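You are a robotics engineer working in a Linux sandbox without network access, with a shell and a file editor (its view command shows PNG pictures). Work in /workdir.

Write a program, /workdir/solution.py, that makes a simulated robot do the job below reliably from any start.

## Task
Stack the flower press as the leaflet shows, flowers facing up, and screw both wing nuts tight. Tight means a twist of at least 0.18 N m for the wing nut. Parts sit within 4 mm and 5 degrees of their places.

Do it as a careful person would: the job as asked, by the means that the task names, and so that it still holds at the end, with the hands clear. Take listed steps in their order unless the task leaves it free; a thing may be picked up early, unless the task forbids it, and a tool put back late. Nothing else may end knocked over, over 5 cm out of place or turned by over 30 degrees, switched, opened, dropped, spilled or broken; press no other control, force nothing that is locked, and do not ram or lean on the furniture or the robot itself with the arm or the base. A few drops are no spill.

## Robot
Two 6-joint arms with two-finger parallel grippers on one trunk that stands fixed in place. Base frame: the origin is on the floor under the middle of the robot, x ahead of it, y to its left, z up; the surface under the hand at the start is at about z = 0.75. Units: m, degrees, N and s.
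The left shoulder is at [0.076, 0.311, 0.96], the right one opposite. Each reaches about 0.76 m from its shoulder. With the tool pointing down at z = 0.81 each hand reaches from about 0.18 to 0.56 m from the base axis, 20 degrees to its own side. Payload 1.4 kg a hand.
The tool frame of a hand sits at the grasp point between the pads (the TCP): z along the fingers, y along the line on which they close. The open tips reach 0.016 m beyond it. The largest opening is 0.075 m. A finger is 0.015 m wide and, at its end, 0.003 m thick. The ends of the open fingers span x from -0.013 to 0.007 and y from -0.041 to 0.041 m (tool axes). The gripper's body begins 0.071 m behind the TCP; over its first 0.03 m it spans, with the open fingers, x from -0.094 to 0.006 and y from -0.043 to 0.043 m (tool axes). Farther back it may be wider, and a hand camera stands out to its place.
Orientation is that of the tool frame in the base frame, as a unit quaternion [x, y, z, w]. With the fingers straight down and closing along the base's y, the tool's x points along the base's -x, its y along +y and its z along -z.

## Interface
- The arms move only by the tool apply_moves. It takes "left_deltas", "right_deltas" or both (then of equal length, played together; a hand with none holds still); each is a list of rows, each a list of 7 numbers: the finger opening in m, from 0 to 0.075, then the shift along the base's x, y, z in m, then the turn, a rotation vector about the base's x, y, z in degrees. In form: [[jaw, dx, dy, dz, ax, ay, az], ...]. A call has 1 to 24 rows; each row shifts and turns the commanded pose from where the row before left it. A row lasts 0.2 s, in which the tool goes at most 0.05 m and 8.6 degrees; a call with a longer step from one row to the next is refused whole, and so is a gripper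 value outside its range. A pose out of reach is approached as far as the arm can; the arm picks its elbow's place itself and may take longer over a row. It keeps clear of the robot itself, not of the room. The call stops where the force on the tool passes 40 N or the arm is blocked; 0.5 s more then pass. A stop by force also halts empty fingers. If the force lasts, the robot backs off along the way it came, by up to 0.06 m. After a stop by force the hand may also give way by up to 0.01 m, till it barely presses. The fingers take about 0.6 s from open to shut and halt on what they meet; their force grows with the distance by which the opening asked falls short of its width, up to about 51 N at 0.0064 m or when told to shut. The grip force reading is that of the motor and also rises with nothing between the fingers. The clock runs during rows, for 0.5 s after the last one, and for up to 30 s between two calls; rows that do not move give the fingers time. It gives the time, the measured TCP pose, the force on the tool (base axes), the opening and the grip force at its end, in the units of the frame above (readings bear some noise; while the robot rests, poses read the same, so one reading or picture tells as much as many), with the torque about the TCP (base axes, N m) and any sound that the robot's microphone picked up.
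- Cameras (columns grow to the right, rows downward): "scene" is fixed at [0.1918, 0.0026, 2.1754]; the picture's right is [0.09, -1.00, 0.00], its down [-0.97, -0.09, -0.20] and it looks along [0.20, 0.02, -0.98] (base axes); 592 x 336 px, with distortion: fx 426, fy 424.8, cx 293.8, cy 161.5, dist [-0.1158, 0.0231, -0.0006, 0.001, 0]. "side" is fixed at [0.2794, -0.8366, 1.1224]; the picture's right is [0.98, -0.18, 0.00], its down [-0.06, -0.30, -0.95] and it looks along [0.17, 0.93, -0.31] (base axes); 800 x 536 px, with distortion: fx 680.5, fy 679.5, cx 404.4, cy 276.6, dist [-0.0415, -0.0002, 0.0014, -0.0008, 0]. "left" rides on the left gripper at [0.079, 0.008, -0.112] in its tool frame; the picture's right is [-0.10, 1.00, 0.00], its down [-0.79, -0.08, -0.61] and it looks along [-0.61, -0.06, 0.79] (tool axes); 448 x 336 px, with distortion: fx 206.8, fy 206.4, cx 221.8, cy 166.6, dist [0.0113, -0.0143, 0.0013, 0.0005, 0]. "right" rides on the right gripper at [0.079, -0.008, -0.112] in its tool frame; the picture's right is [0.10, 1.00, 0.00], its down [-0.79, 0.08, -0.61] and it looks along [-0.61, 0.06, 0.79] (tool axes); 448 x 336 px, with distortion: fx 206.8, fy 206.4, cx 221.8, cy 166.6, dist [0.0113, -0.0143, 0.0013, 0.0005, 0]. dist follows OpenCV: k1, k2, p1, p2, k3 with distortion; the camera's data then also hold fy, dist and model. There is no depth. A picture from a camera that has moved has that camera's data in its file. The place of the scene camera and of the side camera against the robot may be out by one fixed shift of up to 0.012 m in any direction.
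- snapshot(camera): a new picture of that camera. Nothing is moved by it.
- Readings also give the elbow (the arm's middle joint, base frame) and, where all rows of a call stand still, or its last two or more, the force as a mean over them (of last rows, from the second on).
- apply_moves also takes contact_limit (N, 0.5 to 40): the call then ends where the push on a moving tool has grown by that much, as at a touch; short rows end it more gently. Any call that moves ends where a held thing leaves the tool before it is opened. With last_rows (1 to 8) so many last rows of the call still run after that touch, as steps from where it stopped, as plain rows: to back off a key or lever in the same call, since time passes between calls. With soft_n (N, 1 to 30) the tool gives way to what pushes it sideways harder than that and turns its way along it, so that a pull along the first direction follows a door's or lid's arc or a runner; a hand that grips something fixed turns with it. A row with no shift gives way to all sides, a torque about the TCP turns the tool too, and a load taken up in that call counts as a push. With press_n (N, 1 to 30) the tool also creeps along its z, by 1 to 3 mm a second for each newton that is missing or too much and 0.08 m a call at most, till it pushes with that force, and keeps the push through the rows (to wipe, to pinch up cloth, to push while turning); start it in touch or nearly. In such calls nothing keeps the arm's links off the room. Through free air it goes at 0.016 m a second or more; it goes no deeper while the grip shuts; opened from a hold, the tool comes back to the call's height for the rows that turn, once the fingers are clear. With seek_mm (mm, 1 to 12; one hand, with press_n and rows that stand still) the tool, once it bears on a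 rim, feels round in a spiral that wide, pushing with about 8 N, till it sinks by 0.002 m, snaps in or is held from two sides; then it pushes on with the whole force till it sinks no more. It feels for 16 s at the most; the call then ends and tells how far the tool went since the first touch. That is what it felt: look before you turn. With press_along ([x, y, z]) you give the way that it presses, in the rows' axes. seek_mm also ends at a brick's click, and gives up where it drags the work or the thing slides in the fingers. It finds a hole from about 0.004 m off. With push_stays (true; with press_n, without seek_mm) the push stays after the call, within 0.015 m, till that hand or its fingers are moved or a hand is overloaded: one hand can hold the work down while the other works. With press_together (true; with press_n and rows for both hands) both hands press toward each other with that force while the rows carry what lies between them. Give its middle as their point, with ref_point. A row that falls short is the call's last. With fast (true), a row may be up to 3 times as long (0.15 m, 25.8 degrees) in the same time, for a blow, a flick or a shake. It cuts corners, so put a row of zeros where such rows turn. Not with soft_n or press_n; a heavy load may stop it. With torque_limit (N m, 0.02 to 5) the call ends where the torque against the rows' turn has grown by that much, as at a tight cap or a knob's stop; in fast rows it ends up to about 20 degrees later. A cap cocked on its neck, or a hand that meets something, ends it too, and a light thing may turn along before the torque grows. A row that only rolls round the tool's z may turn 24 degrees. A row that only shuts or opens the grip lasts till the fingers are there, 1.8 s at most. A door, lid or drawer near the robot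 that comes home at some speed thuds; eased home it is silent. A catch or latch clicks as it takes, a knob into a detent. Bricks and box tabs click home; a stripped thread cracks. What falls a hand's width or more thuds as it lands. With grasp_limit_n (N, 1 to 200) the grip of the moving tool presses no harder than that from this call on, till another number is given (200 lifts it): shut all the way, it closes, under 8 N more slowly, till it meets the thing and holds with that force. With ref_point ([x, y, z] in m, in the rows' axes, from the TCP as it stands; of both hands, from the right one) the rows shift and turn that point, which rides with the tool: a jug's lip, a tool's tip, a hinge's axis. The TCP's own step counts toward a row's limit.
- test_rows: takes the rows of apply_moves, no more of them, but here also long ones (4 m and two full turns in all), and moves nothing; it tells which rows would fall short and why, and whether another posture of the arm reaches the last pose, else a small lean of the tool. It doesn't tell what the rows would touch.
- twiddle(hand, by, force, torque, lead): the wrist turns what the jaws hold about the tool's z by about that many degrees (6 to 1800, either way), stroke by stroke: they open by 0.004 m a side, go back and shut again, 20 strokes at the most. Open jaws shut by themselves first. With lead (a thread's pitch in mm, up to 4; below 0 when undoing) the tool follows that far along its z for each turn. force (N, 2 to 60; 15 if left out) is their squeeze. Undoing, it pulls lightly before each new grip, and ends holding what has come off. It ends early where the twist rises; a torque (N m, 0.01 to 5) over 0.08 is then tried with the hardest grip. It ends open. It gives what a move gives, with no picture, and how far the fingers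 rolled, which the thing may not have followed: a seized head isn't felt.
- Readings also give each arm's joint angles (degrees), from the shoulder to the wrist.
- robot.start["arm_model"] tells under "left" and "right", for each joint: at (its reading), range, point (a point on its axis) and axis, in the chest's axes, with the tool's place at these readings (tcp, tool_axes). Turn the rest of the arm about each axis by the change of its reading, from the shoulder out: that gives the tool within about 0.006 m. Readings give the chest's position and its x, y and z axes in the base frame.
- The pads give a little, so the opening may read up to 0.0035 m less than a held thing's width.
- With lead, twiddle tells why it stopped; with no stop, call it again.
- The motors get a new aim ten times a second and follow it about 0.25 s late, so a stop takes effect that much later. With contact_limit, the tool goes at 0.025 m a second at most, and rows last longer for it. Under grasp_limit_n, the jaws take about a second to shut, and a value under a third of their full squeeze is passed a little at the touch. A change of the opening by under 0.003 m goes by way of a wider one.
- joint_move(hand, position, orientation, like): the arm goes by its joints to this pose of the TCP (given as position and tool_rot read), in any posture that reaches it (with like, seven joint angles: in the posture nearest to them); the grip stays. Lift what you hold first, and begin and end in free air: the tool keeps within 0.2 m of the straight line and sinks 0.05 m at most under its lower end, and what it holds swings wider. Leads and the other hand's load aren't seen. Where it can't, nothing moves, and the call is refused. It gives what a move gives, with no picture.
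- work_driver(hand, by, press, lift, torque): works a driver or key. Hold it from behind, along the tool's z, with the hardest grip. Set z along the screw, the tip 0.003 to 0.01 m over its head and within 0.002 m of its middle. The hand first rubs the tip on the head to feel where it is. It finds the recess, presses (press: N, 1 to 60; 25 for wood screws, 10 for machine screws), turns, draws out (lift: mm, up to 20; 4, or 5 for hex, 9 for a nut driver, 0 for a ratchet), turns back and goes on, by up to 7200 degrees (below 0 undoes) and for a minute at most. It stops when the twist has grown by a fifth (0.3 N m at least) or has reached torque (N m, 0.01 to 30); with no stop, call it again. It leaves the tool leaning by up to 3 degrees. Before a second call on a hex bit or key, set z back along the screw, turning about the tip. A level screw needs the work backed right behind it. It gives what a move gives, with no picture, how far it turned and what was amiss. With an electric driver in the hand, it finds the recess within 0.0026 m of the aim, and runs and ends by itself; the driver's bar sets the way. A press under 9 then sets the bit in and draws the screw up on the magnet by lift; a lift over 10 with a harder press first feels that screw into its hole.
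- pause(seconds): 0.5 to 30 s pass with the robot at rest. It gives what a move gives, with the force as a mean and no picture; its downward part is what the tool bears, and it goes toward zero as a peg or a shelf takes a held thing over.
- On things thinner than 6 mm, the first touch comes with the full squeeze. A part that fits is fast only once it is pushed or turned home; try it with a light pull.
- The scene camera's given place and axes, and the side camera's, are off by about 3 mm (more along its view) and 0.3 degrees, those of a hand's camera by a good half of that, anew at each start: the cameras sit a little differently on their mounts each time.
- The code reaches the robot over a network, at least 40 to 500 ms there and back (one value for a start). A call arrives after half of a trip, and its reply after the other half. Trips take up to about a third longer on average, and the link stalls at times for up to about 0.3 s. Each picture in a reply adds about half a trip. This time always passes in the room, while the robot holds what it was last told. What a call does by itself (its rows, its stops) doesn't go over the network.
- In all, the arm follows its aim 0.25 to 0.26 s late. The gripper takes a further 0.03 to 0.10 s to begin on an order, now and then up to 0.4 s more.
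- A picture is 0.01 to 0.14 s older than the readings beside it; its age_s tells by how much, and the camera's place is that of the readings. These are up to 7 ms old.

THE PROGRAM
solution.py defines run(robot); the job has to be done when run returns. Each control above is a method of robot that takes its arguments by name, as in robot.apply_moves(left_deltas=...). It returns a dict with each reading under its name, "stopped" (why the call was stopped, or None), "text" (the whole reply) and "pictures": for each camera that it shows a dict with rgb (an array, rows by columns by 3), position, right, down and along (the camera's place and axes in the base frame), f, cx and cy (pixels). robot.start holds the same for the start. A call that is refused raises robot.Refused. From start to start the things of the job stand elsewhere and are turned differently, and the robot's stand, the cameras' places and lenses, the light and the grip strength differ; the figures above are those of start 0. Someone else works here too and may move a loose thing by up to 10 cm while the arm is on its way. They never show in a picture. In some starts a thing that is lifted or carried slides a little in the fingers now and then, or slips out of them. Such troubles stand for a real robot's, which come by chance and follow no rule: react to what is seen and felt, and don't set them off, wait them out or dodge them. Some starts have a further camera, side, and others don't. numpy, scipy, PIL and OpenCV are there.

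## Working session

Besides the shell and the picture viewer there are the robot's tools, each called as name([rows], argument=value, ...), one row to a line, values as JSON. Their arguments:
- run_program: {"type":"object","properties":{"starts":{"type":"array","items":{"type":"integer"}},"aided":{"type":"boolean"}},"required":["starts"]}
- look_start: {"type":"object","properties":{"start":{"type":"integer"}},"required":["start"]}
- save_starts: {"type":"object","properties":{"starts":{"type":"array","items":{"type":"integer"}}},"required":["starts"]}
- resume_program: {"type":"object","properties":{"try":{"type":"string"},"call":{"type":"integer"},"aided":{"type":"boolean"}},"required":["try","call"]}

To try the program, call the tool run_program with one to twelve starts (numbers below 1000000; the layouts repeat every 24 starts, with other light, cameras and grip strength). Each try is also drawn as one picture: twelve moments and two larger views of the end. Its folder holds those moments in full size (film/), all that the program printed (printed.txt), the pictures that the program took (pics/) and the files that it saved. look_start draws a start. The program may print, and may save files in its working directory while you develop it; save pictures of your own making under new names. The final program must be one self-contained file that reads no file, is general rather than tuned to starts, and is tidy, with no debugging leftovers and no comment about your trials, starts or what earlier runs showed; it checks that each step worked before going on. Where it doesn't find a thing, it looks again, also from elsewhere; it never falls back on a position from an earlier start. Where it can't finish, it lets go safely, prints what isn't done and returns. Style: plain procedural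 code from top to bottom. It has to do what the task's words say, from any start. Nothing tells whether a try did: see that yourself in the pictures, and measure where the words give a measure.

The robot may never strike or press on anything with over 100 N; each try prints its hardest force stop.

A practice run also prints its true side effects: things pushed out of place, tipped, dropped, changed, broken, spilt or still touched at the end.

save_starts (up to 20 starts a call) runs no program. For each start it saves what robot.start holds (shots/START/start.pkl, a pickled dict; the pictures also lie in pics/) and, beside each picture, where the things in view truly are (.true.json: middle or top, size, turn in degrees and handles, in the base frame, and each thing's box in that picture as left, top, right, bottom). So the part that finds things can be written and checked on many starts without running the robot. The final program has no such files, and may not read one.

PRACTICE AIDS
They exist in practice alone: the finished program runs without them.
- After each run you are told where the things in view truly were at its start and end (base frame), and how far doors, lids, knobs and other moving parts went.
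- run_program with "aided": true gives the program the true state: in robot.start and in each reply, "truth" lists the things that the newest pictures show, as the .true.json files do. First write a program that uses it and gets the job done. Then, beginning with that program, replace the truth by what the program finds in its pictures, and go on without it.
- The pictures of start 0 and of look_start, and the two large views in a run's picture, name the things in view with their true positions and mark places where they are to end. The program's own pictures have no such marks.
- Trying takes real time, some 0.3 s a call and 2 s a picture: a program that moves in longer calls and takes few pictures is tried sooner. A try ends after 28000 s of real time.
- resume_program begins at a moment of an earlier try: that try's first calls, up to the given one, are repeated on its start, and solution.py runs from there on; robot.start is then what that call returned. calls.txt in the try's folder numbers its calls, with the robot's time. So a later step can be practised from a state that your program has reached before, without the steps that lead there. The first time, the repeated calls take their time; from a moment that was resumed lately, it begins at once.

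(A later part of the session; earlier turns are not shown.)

```bash
cd /workdir; wc -l src/*.py; cat src/10_core.py src/20_vision.py
```

```text
  368 src/10_core.py
  322 src/20_vision.py
   84 src/25_table.py
   93 src/27_small.py
  105 src/30_calib.py
  217 src/40_handle.py
  115 src/45_arrange.py
  187 src/50_stack.py
  229 src/60_fasten.py
  163 src/65_screw.py
   84 src/80_run.py
   38 src/95_dev.py
 2005 total
"""Stack the flower press, put on the washers and tighten the wing nuts.

Lengths are in metres and angles in degrees, unless a name says otherwise. A pose is a
4 x 4 matrix. The pose of a part is that of the middle of its top face, x along its length.
"""
import itertools

import cv2
import numpy as np
from scipy import ndimage
from scipy.spatial.transform import Rotation

SIDE = {'left': 1, 'right': -1}
PARTNER = {'left': 'right', 'right': 'left'}
TABLE = 0.75
REST_PLATE, REST_TOP, BASE_TOP = TABLE + 0.005, TABLE + 0.012, TABLE + 0.015
BOLT_X = 0.085
BOLT_HEIGHT = 0.040
THREAD_PITCH = 0.001
TIGHT, HOLD_DOWN = 0.4, 27
GRIP_X = -0.078
HOLE_RADIUS = 0.004
RINGS = {'washer': (0.01, 0.0033, 0.002), 'nut': (0.007, 0.003, 0.008)}
WING = [(0.0055, -0.003), (0.0045, 0.001), (0.013, 0.009), (0.0165, 0.004)]
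WIDTHS = {'plate': (0.05, 0.061), 'bolt': (0.0015, 0.009), 'washer': (0.015, 0.022), 'nut': (0.009, 0.016)}
BLOTTERS = ('pink', 'yellow', 'blue')
LEAFLET_ORDER = ('spacer', 'pink', 'spacer', 'yellow', 'spacer', 'blue', 'spacer', 'board')
SIZE = {'base': (0.22, 0.08, 0.015), 'board': (0.22, 0.058, 0.012), 'spacer': (0.2, 0.056, 0.003),
        **{colour: (0.2, 0.056, 0.002) for colour in BLOTTERS}}

UPPER_ARM, FOREARM, ELBOW_STRAIGHT = 0.264, 0.25224, np.radians(13.76)
WRIST_TO_TCP = np.array([0.044, 0.0, 0.1663])
JOINT_STIFFNESS = np.array([80, 80, 80, 10, 10, 10])
OPEN, TIP = 0.075, 0.016
# Centre and radius of balls round the hand's camera, the gripper's body and the wrist.
HAND_BALLS = np.array([(0.079, 0, -0.112, 0.025), (-0.085, 0.04, -0.085, 0.02), (-0.085, -0.04, -0.085, 0.02),
                       (0, 0.04, -0.085, 0.02), (0, -0.04, -0.085, 0.02), (-0.044, 0, -0.24, 0.08)])
FINGER_BALLS = np.array([(x, y * side, z, 0.006) for side in (1, -1)
                         for x, y, z in ((0, 0.02, 0.012), (-0.02, 0.022, -0.008), (-0.04, 0.022, -0.028))])
# Azimuth toward the arm's own side, radius and pitch of the views that cover the table.
SWEEP = ((-42, 0.42, 0), (-30, 0.64, 25), (-5, 0.4, 0), (0, 0.63, 25), (-50, 0.27, -10), (30, 0.45, 0))

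state = {}


class Trouble(Exception):
    """A step did not work out."""


# ---------------------------------------------------------------- geometry

def shift(x=0.0, y=0.0, z=0.0):
    pose = np.eye(4)
    pose[:3, 3] = x, y, z
    return pose


def spin(axis, radians):
    pose = np.eye(4)
    i, j = (axis + 1) % 3, (axis + 2) % 3
    pose[i, i] = pose[j, j] = np.cos(radians)
    pose[j, i] = np.sin(radians)
    pose[i, j] = -pose[j, i]
    return pose


def turn(degrees):
    return spin(2, np.radians(degrees))


def twist(motion):
    """The pose for a shift and a rotation vector in radians."""
    pose = shift(*motion[:3])
    pose[:3, :3] = Rotation.from_rotvec(motion[3:]).as_matrix()
    return pose


def untwist(pose):
    return np.r_[pose[:3, 3], Rotation.from_matrix(pose[:3, :3]).as_rotvec()]


def adjoint(pose):
    rotation = pose[:3, :3]
    return np.block([[rotation, np.cross(pose[:3, 3], rotation, axisb=0, axisc=0)], [np.zeros((3, 3)), rotation]])


def spread(mm, degrees):
    """Standard deviations for a twist."""
    return np.r_[np.ones(3) * mm / 1000, np.radians(np.ones(3) * degrees)]


def inverse(pose):
    return np.linalg.inv(pose)


def apply(pose, points):
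    return np.asarray(points) @ pose[:3, :3].T + pose[:3, 3]


def wrap(degrees, period=360):
    return (degrees + period / 2) % period - period / 2


def yaw_of(pose):
    return np.degrees(np.arctan2(-pose[0, 1], pose[1, 1]))


def level(pose, z):
    return shift(*pose[:2, 3], z) @ turn(yaw_of(pose))


def distance(a, b):
    """The horizontal distance between two poses."""
    return np.linalg.norm(a[:2, 3] - b[:2, 3])


def hang(heading, pitch=0.0, roll=0.0):
    """The tool pointing down, its camera behind; pitch leans the fingers ahead, roll to the left."""
    return turn(heading) @ spin(0, np.radians(roll)) @ spin(1, np.radians(180 - pitch))


def corners(part, margin=0.0):
    length, width, thickness = SIZE[part['kind']]
    x, y = length / 2 + margin, width / 2 + margin
    top = [(x, y), (-x, y), (-x, -y), (x, -y)]
    return apply(part['at'], [(*point, z) for z in (0, -thickness) for point in top])


def depth_inside(part, points):
    """How far points lie inside the footprint of a part; below 0 outside."""
    local = apply(inverse(level(part['at'], 0)), points)[..., :2]
    beyond = np.abs(local) - np.array(SIZE[part['kind']][:2]) / 2
    return -np.linalg.norm(np.maximum(beyond, 0), axis=-1) - np.minimum(beyond.max(-1), 0)


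def face_points(part, fraction=(1.0, 1.0), count=(21, 7)):
    x, y = (np.linspace(-0.5, 0.5, n) * f * s for n, f, s in zip(count, fraction, SIZE[part['kind']]))
    return apply(part['at'], [(i, j, 0) for i in x for j in y])


# ---------------------------------------------------------------- the arms' kinematics

def shoulder(hand):
    return np.array([0.06, 0.3 * SIDE[hand], 0.96])


def forward(hand, joints):
    azimuth, lift, elbow, wrist, sway, roll = joints
    return (shift(*shoulder(hand)) @ spin(2, azimuth) @ shift(x=0.02) @ spin(1, lift) @ shift(z=UPPER_ARM)
            @ spin(1, elbow - ELBOW_STRAIGHT) @ shift(z=FOREARM) @ spin(1, wrist + ELBOW_STRAIGHT)
            @ shift(z=0.074) @ spin(0, -sway) @ spin(2, -roll) @ shift(*WRIST_TO_TCP))


def backward(hand, pose):
    """Joint angles in radians for a pose, or an array of poses; out of reach the elbow comes out straight."""
    x, y, z = np.moveaxis(pose[..., :3, 3] - pose[..., :3, :3] @ WRIST_TO_TCP - shoulder(hand), -1, 0)
    azimuth = np.arctan2(y, x)
    cos, sin = np.cos(azimuth)[..., None], np.sin(azimuth)[..., None]
    ahead, left = cos * pose[..., 0, :] + sin * pose[..., 1, :], cos * pose[..., 1, :] - sin * pose[..., 0, :]
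    slope = np.arctan2(ahead[..., 2], pose[..., 2, 2]) % (2 * np.pi)
    out, up = np.hypot(x, y) - 0.02 - 0.074 * np.sin(slope), z - 0.074 * np.cos(slope)
    bend = np.arccos(np.clip((out ** 2 + up ** 2 - UPPER_ARM ** 2 - FOREARM ** 2) / (2 * UPPER_ARM * FOREARM), -1, 1))
    lift = np.arctan2(out, up) - np.arctan2(FOREARM * np.sin(bend), UPPER_ARM + FOREARM * np.cos(bend))
    elbow = bend + ELBOW_STRAIGHT
    return np.stack([azimuth, lift, elbow, slope - lift - elbow, np.arcsin(left[..., 2]),
                     -np.arctan2(left[..., 0], left[..., 1])], -1)


# An arm's errors: joint offsets, sag of four joints, a shift of the tool, a twist of the camera
# on its mount, and the pixels by which bright faces bloom in its pictures.
ERROR_SPREAD = np.r_[np.radians([1.5, 1.5, 2, 4, 3, 3, 1, 1, 1, 1]), [0.005] * 3, spread(2.5, 0.25), 0.4]
MIDDLE_JOINTS = np.radians([0, 10, 100, 70, 0, 0])


def joint_errors(joints, errors):
    lift, elbow, wrist, sway, roll = joints[1:]
    hand_lever = np.sin(lift + elbow + wrist)
    fore_lever = np.sin(lift + elbow - ELBOW_STRAIGHT) - 1 + 0.4 * hand_lever
    levers = [np.sin(lift) + 0.6 * fore_lever, fore_lever, hand_lever, np.sin(sway)]
    return errors[:6] + np.r_[0, errors[6:10] * levers, 0]


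def arm_shift(hand, errors):
    bent = MIDDLE_JOINTS + joint_errors(MIDDLE_JOINTS, errors)
    return shift(*(forward(hand, MIDDLE_JOINTS) - forward(hand, bent))[:3, 3] + errors[10:13])


def true_pose(hand, reading, errors=None):
    errors = state['errors'][hand] if errors is None else errors
    joints = backward(hand, reading)
    bent = forward(hand, joints + joint_errors(joints, errors))
    return arm_shift(hand, errors) @ bent @ inverse(forward(hand, joints)) @ reading


def joints_for(hand, pose):
    """What the joints read when the tool truly is at this pose."""
    errors = state['errors'][hand]
    joints = backward(hand, inverse(state['shift'][hand]) @ pose)
    return joints - joint_errors(joints - joint_errors(joints, errors), errors)


def wall_gap(poses):
    return state['wall'] - (poses[..., 1, :3] @ HAND_BALLS[:, :3].T + HAND_BALLS[:, 3]).max(-1) - poses[..., 1, 3]


def ease(hand, poses):
    """By how many degrees the joints stay inside their working range; below 0 a pose is out of reach."""
    joints = np.degrees(backward(hand, inverse(state['shift'][hand]) @ poses))
    margin = np.minimum(joints - [-100, -50, 34, -80, -78, -110], [100, 110, 160, 80, 78, 110] - joints).min(-1)
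    return np.minimum(margin, 1000 * wall_gap(poses))


def azimuth_of(hand, pose):
    x, y = pose[:2, 3] - shoulder(hand)[:2]
    return np.degrees(np.arctan2(y, x))


def radius_of(hand, pose):
    return np.linalg.norm(pose[:2, 3] - shoulder(hand)[:2])


# ---------------------------------------------------------------- moving

def reading_of(hand):
    pose = shift(*state['reply'][hand + '_position'])
    pose[:3, :3] = Rotation.from_quat(state['reply'][hand + '_tool_rot']).as_matrix()
    return pose


def tool_at(hand):
    return true_pose(hand, reading_of(hand))


def aim_of(hand):
    return true_pose(hand, state['command'][hand])


def width_of(hand):
    return state['reply'][hand + '_width']


def follow(hand, poses, **options):
    """Play true tool poses, one a row. Returns why the robot stopped early, or None."""
    commands = [state['command'][hand]] + [forward(hand, joints_for(hand, pose)) for pose in poses]
    rows = []
    for old, new in zip(commands, commands[1:]):
        step = np.r_[new[:3, 3] - old[:3, 3], np.degrees(untwist(new @ inverse(old))[3:])]
        count = int(max(np.linalg.norm(step[:3]) / 0.048, np.linalg.norm(step[3:]) / 8.4)) + 1
        rows += [[state['jaw'][hand], *(step / count).tolist()]] * count
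    state['command'][hand] = commands[-1]
    for first in range(0, len(rows), 24):
        state['reply'] = state['robot'].apply_moves(**{hand + '_deltas': rows[first:first + 24]}, **options)
        if state['reply']['stopped']:
            state['command'][hand] = reading_of(hand)
            break
    return state['reply']['stopped']


def to_polar(hand, pose):
    centre = apply(pose, -WRIST_TO_TCP) - shoulder(hand)
    azimuth, heading = np.degrees(np.arctan2(centre[1], centre[0])), yaw_of(pose)
    local = turn(-heading) @ pose
    pitch, roll = np.arctan2(local[0, 2], -local[0, 0]), np.arcsin(local[2, 1])
    return np.array([azimuth, np.hypot(*centre[:2]), pose[2, 3], wrap(heading - azimuth), *np.degrees([pitch, roll])])


def from_polar(hand, polar):
    azimuth, radius, z, heading, pitch, roll = polar
    pose = hang(azimuth + heading, pitch, roll)
    pose[:3, 3] = shoulder(hand) + turn(azimuth)[:3, 0] * radius + pose[:3, :3] @ WRIST_TO_TCP
    pose[2, 3] = z
    return pose


def eased(count):
    t = np.arange(1, count + 1) / count
    return t ** 3 * (10 - 15 * t + 6 * t * t)


def path(hand, start, goal, speed=0.2, least=3):
    """A smooth way that swings the wrist round the shoulder, so that it stays in reach."""
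    a, b = to_polar(hand, start), to_polar(hand, goal)
    swing = np.linalg.norm((b - a)[3:] + [b[0] - a[0], 0, 0])
    seconds = max(np.linalg.norm((goal - start)[:3, 3]) / speed, swing / (200 * speed)) * 1.9
    return [from_polar(hand, a + (b - a) * t) for t in eased(max(least, int(np.ceil(seconds / 0.2))))]


def move(hand, *goals, speed=0.2, jaw=None, settle=0):
    if jaw is not None:
        state['jaw'][hand] = jaw
    poses = [aim_of(hand)]
    for goal in goals:
        poses += path(hand, poses[-1], goal, speed)
    stopped = follow(hand, poses[1:] + poses[-1:] * settle)
    if stopped:
        raise Trouble(f'the {hand} arm was stopped: {stopped}')


def within_reach(hand, pose, margin=0):
    """The pose, drawn in toward the shoulder as far as the elbow needs."""
    polar = to_polar(hand, pose)
    while polar[1] > 0.25 and np.degrees(joints_for(hand, from_polar(hand, polar))[2]) < 30 + margin:
        polar[1] -= 0.002
    return from_polar(hand, polar)


def raised(hand, pose, by):
    return within_reach(hand, shift(z=by) @ pose)


def travel(hand, goal, height=0.86, speed=0.2, jaw=None, settle=2):
    """Go up, across and down."""
    stops = [raised(hand, pose, height - pose[2, 3]) for pose in (aim_of(hand), goal) if pose[2, 3] < height - 0.005]
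    move(hand, *stops, goal, speed=speed, jaw=jaw, settle=settle)


def nudge(pose, goal, actual, gain=1.0):
    """Correct a pose by the way from actual to goal."""
    moved = twist(np.r_[0, 0, 0, gain * untwist(goal @ inverse(actual))[3:]]) @ pose
    moved[:3, 3] = pose[:3, 3] + gain * (goal - actual)[:3, 3]
    return moved


def steer(hand, goal, speed=0.1, gain=1.0):
    """Move the command by the way that the tool still has to go."""
    move(hand, nudge(aim_of(hand), goal, tool_at(hand), gain), speed=speed, settle=1)


def trim(hand, goal, tolerance=0.0015):
    """Work off what the soft joints leave of a move."""
    for _ in range(4):
        error = untwist(inverse(goal) @ tool_at(hand))
        if np.linalg.norm(error[:3]) < tolerance and np.linalg.norm(error[3:]) < np.radians(0.8):
            break
        steer(hand, goal, gain=0.8)


def bearing_down(hand, pose, force):
    """The aim at which the soft joints press the fingertips straight down, while the tool is held at a pose."""
    joints = joints_for(hand, pose)
    heights = [apply(forward(hand, joints + step), (0, 0, TIP))[2] for step in np.eye(7, 6) * 1e-5]
    levers = (np.array(heights[:6]) - heights[6]) / 1e-5
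    return true_pose(hand, forward(hand, joints - force * levers / JOINT_STIFFNESS))


def set_jaw(hand, opening, **options):
    state['jaw'][hand] = opening
    follow(hand, [aim_of(hand)], **options)
    return width_of(hand)


def park(hand):
    """Swing an arm out of the scene camera's view, keeping off the wall."""
    poses = [from_polar(hand, (azimuth * SIDE[hand], 0.24, 0.99, -20 * SIDE[hand], 0, 0)) for azimuth in (50, 40, 30, 20)]
    goal = next((pose for pose in poses if wall_gap(pose) > 0.015), poses[-1])
    if np.linalg.norm((goal - aim_of(hand))[:3, 3]) > 0.03:
        travel(hand, goal, settle=0)


def begin(robot):
    state.update(robot=robot, reply=robot.start, scene_twist=np.zeros(6), wall=0.5, stack=[], held=None,
                 loose={'washer': [], 'nut': []}, nuts={}, retry=0,
                 errors={hand: np.zeros(len(ERROR_SPREAD)) for hand in SIDE},
                 shift={hand: np.eye(4) for hand in SIDE}, jaw={hand: OPEN for hand in SIDE})
    state['command'] = {hand: reading_of(hand) for hand in SIDE}
    state['mount'] = {hand: inverse(reading_of(hand)) @ given_pose(robot.start['pictures'][hand]) for hand in SIDE}


# ---------------------------------------------------------------- pictures

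def given_pose(picture):
    pose = shift(*picture['position'])
    pose[:3, :3] = Rotation.from_matrix(np.array([picture[axis] for axis in ('right', 'down', 'along')]).T).as_matrix()
    return pose
< truncated lines 389-439 >
..., 0]) * [1, side, 1] for side in (1, -1)]


def arm_bodies(hand):
    """The links of an arm, as points in the base frame."""
    tool = tool_at(hand)
    centre = apply(tool, -WRIST_TO_TCP)
    joints = [shoulder(hand), state['reply'][hand + '_elbow'], centre - 0.074 * tool[:3, 2], centre - [0, 0, 0.11]]
    ball = np.array(list(itertools.product((-0.04, 0.04), repeat=3)))
    links = [np.r_[ball + a, ball + b] for a, b in zip(joints, joints[1:])]
    return links + [apply(tool, body) for body in (*gripper_bodies(OPEN), ball / 2 + state['mount'][hand][:3, 3])]


def take_view(camera):
    picture = state['robot'].snapshot(camera=camera)['pictures'][camera]
    image = picture['rgb'].astype(np.float32)
    clear = np.zeros(image.shape[:2], np.float32)
    clear[2:-2, 2:-2] = 1
    view = {'camera': camera, 'image': image, 'clear': clear, 'bloom': 0.0,
            'lens': {key: picture[key] for key in ('f', 'fy', 'cx', 'cy', 'dist') if key in picture}}
    if camera not in SIDE:
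        view.update(given=given_pose(picture), at=given_pose(picture) @ twist(state['scene_twist']))
        return without(view, *arm_bodies('left'), *arm_bodies('right'), margin=1)
    reading = given_pose(picture) @ inverse(state['mount'][camera])
    tool = true_pose(camera, reading)
    view.update(reading=reading, tool=tool, at=camera_on(camera, tool), bloom=state['errors'][camera][19])
    return without(view, *(apply(tool, body) for body in gripper_bodies(width_of(camera))), margin=5)


def from_above(view, frame, size, step):
    """The picture laid on the xy plane of a frame (rows along x), and where it is valid."""
    x, y = np.meshgrid(*(np.arange(-s / 2, s / 2 + step / 2, step) for s in size), indexing='ij')
    pixels = project(view, apply(frame, np.stack([x, y, 0 * x], -1)))
    return sample(view['image'], pixels), seen(view, pixels)


# ---------------------------------------------------------------- fitting outlines

def outline(kind, step=0.005, holes=True):
    """Points round a part's top face, their outward normals, and the side (4: a hole) of each."""
    length, width, _ = SIZE[kind]
    rows = []
    for side, (nx, ny) in enumerate([(1, 0), (-1, 0), (0, 1), (0, -1)]):
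        half = (width if nx else length) / 2 - 0.004
        for s in np.linspace(-half, half, int(2 * half / step * (1.5 if nx else 1)) + 1):
            rows.append((nx * length / 2 + abs(ny) * s, ny * width / 2 + abs(nx) * s, 0, nx, ny, 0, side))
    if holes and kind != 'base':
        for x, angle in itertools.product((BOLT_X, -BOLT_X), np.arange(12) * np.pi / 6):
            nx, ny = np.cos(angle), np.sin(angle)
            rows.append((x - nx * HOLE_RADIUS, -ny * HOLE_RADIUS, 0, nx, ny, 0, 4))
    rows = np.array(rows)
    return rows[:, :3], rows[:, 3:6], rows[:, 6].astype(int)


def contrast(inside, outside, any_colour):
    """How much an edge stands out; a face counts as brighter than its visible sides and the table."""
    step = inside - outside
    brighter = step.mean(-1)
    return np.where(any_colour, np.maximum(brighter, 0.8 * np.sqrt((step ** 2).mean(-1))), brighter)


def measure_edges(view, pose, model, thickness, reach):
    """Look for each edge point up to reach pixels along its normal; a wide side face counts with both its edges.

    Gives the pixels by which the edge lies outside the model (nan where there is none), their
    derivatives by a twist of the part, and which points are in view.
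    """
    local, local_normals, sides = model
    points, normals = apply(pose, local), local_normals @ pose[:3, :3].T
    pixels = project(view, points)
    moves = np.stack([project(view, points + 1e-4 * axis) - pixels for axis in pose[:3, :3].T], -1) / 1e-4
    along = np.einsum('nij,nj->ni', moves, np.cross([0, 0, 1], local_normals))
    across = np.stack([along[:, 1], -along[:, 0]], -1) / (np.linalg.norm(along, axis=1, keepdims=True) + 1e-9)
    gradient = np.einsum('ni,nij->nj', across, moves)
    flip = np.sign((gradient * local_normals).sum(1, keepdims=True))
    across, gradient = across * flip, gradient * flip

    offsets = np.arange(-reach - 1.25, reach + 1.3, 0.5)
    image = cv2.GaussianBlur(view['image'], (0, 0), 0.5 + reach / 12)
    feet = project(view, points - thickness * pose[:3, 2])
    side_hidden = ((view['at'][:3, 3] - points) * normals).sum(1) < 0
    side_wide = (((feet - pixels) * across).sum(1) > 3.5) & (sides < 4) & (local[:, 2] == 0) & seen(view, feet)
    upper, lower = (sample(image, p[:, None] + across[:, None] * offsets[:, None]) for p in (pixels, feet))
    both = np.prod([np.maximum(contrast(p[:, :-3], p[:, 3:], True) - 3, 0) for p in (upper, lower)], axis=0) ** 0.5
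    strength = contrast(upper[:, :-3], upper[:, 3:], side_hidden[:, None])
    strength = np.where(side_wide[:, None], np.maximum(strength, 0) + 0.7 * both, strength)
    middles = offsets[1:-4] + 0.75
    before, here, after = strength[:, :-2], strength[:, 1:-1], strength[:, 2:]
    peaks = (here >= before) & (here > after) & (here > 5)
    merit = np.where(peaks, np.sqrt(np.clip(here, 0, 60)) * np.exp(-0.8 * (middles / reach) ** 2), 0)
    best = np.arange(len(local)), merit.argmax(1)
    found = middles[best[1]] + 0.25 * (before - after)[best] / np.minimum((before - 2 * here + after)[best], -1e-6)
    visible = seen(view, pixels) & seen(view, pixels + 2 * across) & seen(view, pixels - 2 * across)
    visible &= (sides < 4) | ((gradient * local_normals).sum(1) * HOLE_RADIUS > 2)
    usable = visible & (merit[best] > 0) & seen(view, pixels + across * np.clip(found, -reach, reach)[:, None])
    return np.where(usable, found - view['bloom'], np.nan), np.c_[gradient, np.cross(local, gradient)], visible


def weights_for(misses, scale):
    return np.where(np.isnan(misses), 0, 1 / (1 + (np.nan_to_num(misses) / scale) ** 2) ** 2)


def refine(view, part, freedom, reaches=(6, 4, 2.5, 2.5, 2), pivot=0.0):
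    """Fit a part's pose to the edges in a view. Its 'fit' is the share of the outline that agrees.

    The freedom is that of a twist about a pivot on the part's long axis.
    """
    model = part.get('outline') or outline(part['kind'])
    prior = adjoint(shift(-pivot)).T @ np.diag(freedom ** -2.0) @ adjoint(shift(-pivot))
    pose = part['at']
    for reach in reaches:
        misses, slopes, visible = measure_edges(view, pose, model, SIZE[part['kind']][2], reach)
        step = np.zeros(6)
        for scale in (reach, reach / 2, reach / 3):
            weighted = slopes.T * weights_for(misses - slopes @ step, scale)
            pull = prior @ untwist(inverse(part['at']) @ pose)
            step = np.linalg.solve(weighted @ slopes + prior, weighted @ np.nan_to_num(misses) - pull)
        pose = pose @ twist(step)
    agree = np.abs(np.nan_to_num(misses - slopes @ step, nan=9)) < 1
    sides = [agree[visible & (model[2] == side)] for side in range(5)]
    left = np.nan_to_num(misses - slopes @ step)
    equations = np.c_[slopes, np.ones(len(left)), left] * np.sqrt(weights_for(misses - slopes @ step, 0.7))[:, None]
    return {**part, 'at': pose, 'fit': agree.sum() / max(visible.sum(), 20), 'equations': equations,
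            'sides': np.array([s.mean() if len(s) > 3 else np.nan for s in sides])}


def sound(fit, least=0.75):
    return fit['fit'] > least and not np.any(fit['sides'][:4] < 0.35)


def search(view, parts, pivot, freedom, any_colour=False):
    """The twist about a pivot that lays the outlines of the parts best on the picture."""
    points, normals = [], []
    for part in parts:
        local, local_normals, sides = part.get('outline') or outline(part['kind'], 0.012, holes=False)
        local, local_normals = (np.r_[rows, rows[sides < 2]] for rows in (local, local_normals))
        pose = inverse(pivot) @ part['at']
        points.append(apply(pose, local))
        normals.append(local_normals @ pose[:3, :3].T)
    points, normals = np.concatenate(points), np.concatenate(normals)
    image = cv2.GaussianBlur(view['image'], (0, 0), 1.2)
    dice = np.random.default_rng(0)
    mean, deviation = np.zeros(6), np.diag(freedom)
    for gap in np.linspace(max(0.007, freedom[0]), 0.002, 12):
        tries = mean + dice.standard_normal((400, 6)) @ deviation
        turns = Rotation.from_rotvec(tries[:, 3:]).as_matrix().transpose(0, 2, 1)
        pixels = [project(view, apply(pivot, (points + side * gap * normals) @ turns + tries[:, None, :3]))
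                  for side in (-1, 1)]
        inside, outside = (sample(image, p) for p in pixels)
        evidence = np.clip(contrast(inside, outside, any_colour) / 40, -0.5, 1) * (inside.max(-1) > 90)
        scores = np.where(seen(view, pixels[0]) & seen(view, pixels[1]), evidence, 0.4).sum(1)
        elite = tries[np.argsort(((tries / freedom) ** 2).sum(1) * 0.5 - scores)[:25]]
        mean = elite.mean(0)
        deviation = np.linalg.cholesky(0.85 * np.cov(elite.T) + 0.15 * deviation.T @ deviation).T
    return pivot @ twist(mean) @ inverse(pivot)


# ---------------------------------------------------------------- the whole table

MAP_MIDDLE, MAP_SIZE, MAP_STEP = (0.54, 0.0), (0.72, 1.44), 0.002


def map_pixels(points):
    """Column and row on the map of the table."""
    return ((np.asarray(points)[..., :2] - MAP_MIDDLE + np.array(MAP_SIZE) / 2) / MAP_STEP)[..., ::-1]


def table_map(view, z):
    return from_above(view, shift(*MAP_MIDDLE, z), MAP_SIZE, MAP_STEP)


def rectangles(image, bright):
    """The likeliest places on the map for bright rectangles of the parts' sizes, best first."""
    image = cv2.GaussianBlur(image, (0, 0), 0.7)
    dx, dy = (cv2.Sobel(image, -1, axis, 1 - axis, ksize=1) for axis in (0, 1))
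    tensor = np.dstack([(dx * dx).sum(2), 2 * (dx * dy).sum(2), (dy * dy).sum(2)]).reshape(-1, 3)
    solid = cv2.morphologyEx(bright.astype(np.uint8), cv2.MORPH_CLOSE, np.ones((7, 7)))
    middles = np.flatnonzero(cv2.distanceTransform(solid, cv2.DIST_L2, 3) * MAP_STEP > 0.016)[::2]
    columns, candidates = image.shape[1], []
    for kind in ('base', 'board', 'spacer'):
        points, normals, sides = outline(kind, 0.016, holes=False)
        face = face_points({'kind': kind, 'at': np.eye(4)}, (0.9, 0.65), (5, 3))
        scores, angles = np.zeros(bright.size, np.float32), np.zeros(bright.size)
        for angle in range(0, 180, 2):
            rim, inside = ((apply(turn(angle), p)[:, :2] / MAP_STEP).round().astype(int) @ [columns, 1]
                           for p in (points, face))
            spots = middles[solid.take(middles[:, None] + inside, mode='clip').sum(1) >= len(inside) - 1]
            nx, ny, _ = apply(turn(angle), normals).T
            power = (tensor.take(spots[:, None] + rim, axis=0, mode='clip') * np.c_[nx * nx, nx * ny, ny * ny]).sum(2)
            edge = [np.sqrt(np.clip(power[:, sides == side] / 2500, 0, 1)).mean(1) for side in range(4)]
            score = 0.2 * (edge[0] + edge[1]) + 0.6 * np.sqrt(edge[2] * edge[3])
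            better = score > scores[spots]
            scores[spots[better]], angles[spots[better]] = score[better], angle
        scores = scores.reshape(bright.shape)
        for row, column in np.argwhere((scores > 0.55) & (scores == cv2.dilate(scores, np.ones((7, 7))))):
            x, y = np.array([row, column]) * MAP_STEP + MAP_MIDDLE - np.array(MAP_SIZE) / 2
            pose = shift(x, y, REST_TOP + 0.003) @ turn(angles[row * columns + column])
            candidates.append({'kind': kind, 'at': pose, 'score': scores[row, column]})
    return sorted(candidates, key=lambda candidate: -candidate['score'])


def colour_name(view, part):
    """Which blotter this is, told by its flower; 'spacer' for a plain face."""
    pixels = project(view, face_points(part, (0.72, 0.7), (48, 13)))
    colours = sample(view['image'], pixels)[seen(view, pixels)]
    if len(colours) < 300:
        return None
    paper = np.percentile(colours, 75, axis=0)
    shade = np.log((colours + 8) / (paper + 8))
    tint = shade - shade.mean(1, keepdims=True)
    petals = (np.linalg.norm(tint, axis=1) > 0.12) & (tint[:, 1] < 0.4 * np.abs(tint).max(1)) & (shade.mean(1) < -0.12)
    if petals.mean() < 0.04:
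        return 'spacer'
    red, green, blue = colours[petals].mean(0)
    hue = np.degrees(np.arctan2(np.sqrt(3) * (green - blue), 2 * red - green - blue))
    return 'yellow' if hue > 8 else 'pink' if hue > -45 else 'blue'


def overlap(part, other, margin=0.0):
    return (depth_inside(other, face_points(part)) > -margin).mean()


def light_and_dark(image, valid):
    """Masks of what is bright enough to be a part, and of what is as dark as the table."""
    light = image.max(2)
    rows, columns = (slice(*sorted(map_pixels([(0.34, -0.45), (0.68, 0.45)])[:, i].astype(int))) for i in (1, 0))
    usual = np.percentile(light[rows, columns][valid[rows, columns]], 40)
    ground = cv2.morphologyEx(cv2.blur(light, (7, 7)), cv2.MORPH_OPEN, np.ones((91, 91)))
    dark = light < 1.25 * np.clip(ground, 0.85 * usual, 1.2 * usual) + 8
    pale = cv2.morphologyEx((~dark | ~valid).astype(np.uint8), cv2.MORPH_CLOSE, np.ones((5, 5)))
    leaflet_and_walls = cv2.morphologyEx(pale, cv2.MORPH_OPEN, np.ones((81, 81))) > 0
    return ~dark & valid & ~leaflet_and_walls, dark & valid


def find_parts(view):
    """The base, the board and the plates that a view of the whole table shows."""
    image, valid = table_map(view, REST_TOP + 0.003)
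    bright, dark = light_and_dark(image, valid)
    candidates = rectangles(image, bright)
    for part in candidates:
        local, normals, _ = outline(part['kind'], 0.01, holes=False)
        part['apart'] = sample(dark.astype(np.float32), map_pixels(apply(part['at'], local + 0.012 * normals))).mean()
    found = []
    for kind, least_score, least_apart in (('base', 0.72, 0.6), ('spacer', 0.85, 0.7), ('board', 0.62, 0.2),
                                           ('spacer', 0.75, 0.55)):
        fits = []
        for part in candidates:
            if part['kind'] != kind or part['score'] < least_score or part['apart'] < least_apart:
                continue
            if any(overlap(part, other) > (0.5 if other['kind'] == 'base' else 0.75) for other in found):
                continue
            fit = refine(view, part, spread([5, 5, 0.1], [0.1, 0.1, 3]), (2, 1.5, 1.5))
            if kind == 'spacer':
                found.append(fit)
            elif kind == 'base' or colour_name(view, fit) not in BLOTTERS:
                fits.append(fit)
        if fits:
            found.append(max(fits, key=lambda fit: fit['score'] - 0.12 * np.any(fit['sides'][:2] < 0.2)))
    bare = without(view, *(corners(part) for part in found if part['kind'] == 'board'), margin=2)
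    found = [{**part, 'kind': colour_name(bare, part)} if part['kind'] == 'spacer' else part for part in found]
    for part in found:
        part['covered'] = any(other['kind'] == 'board' and other is not part and overlap(other, part, 0.004) > 0
                              for other in found if part['kind'])
    return [part for part in found if part['kind']]
```

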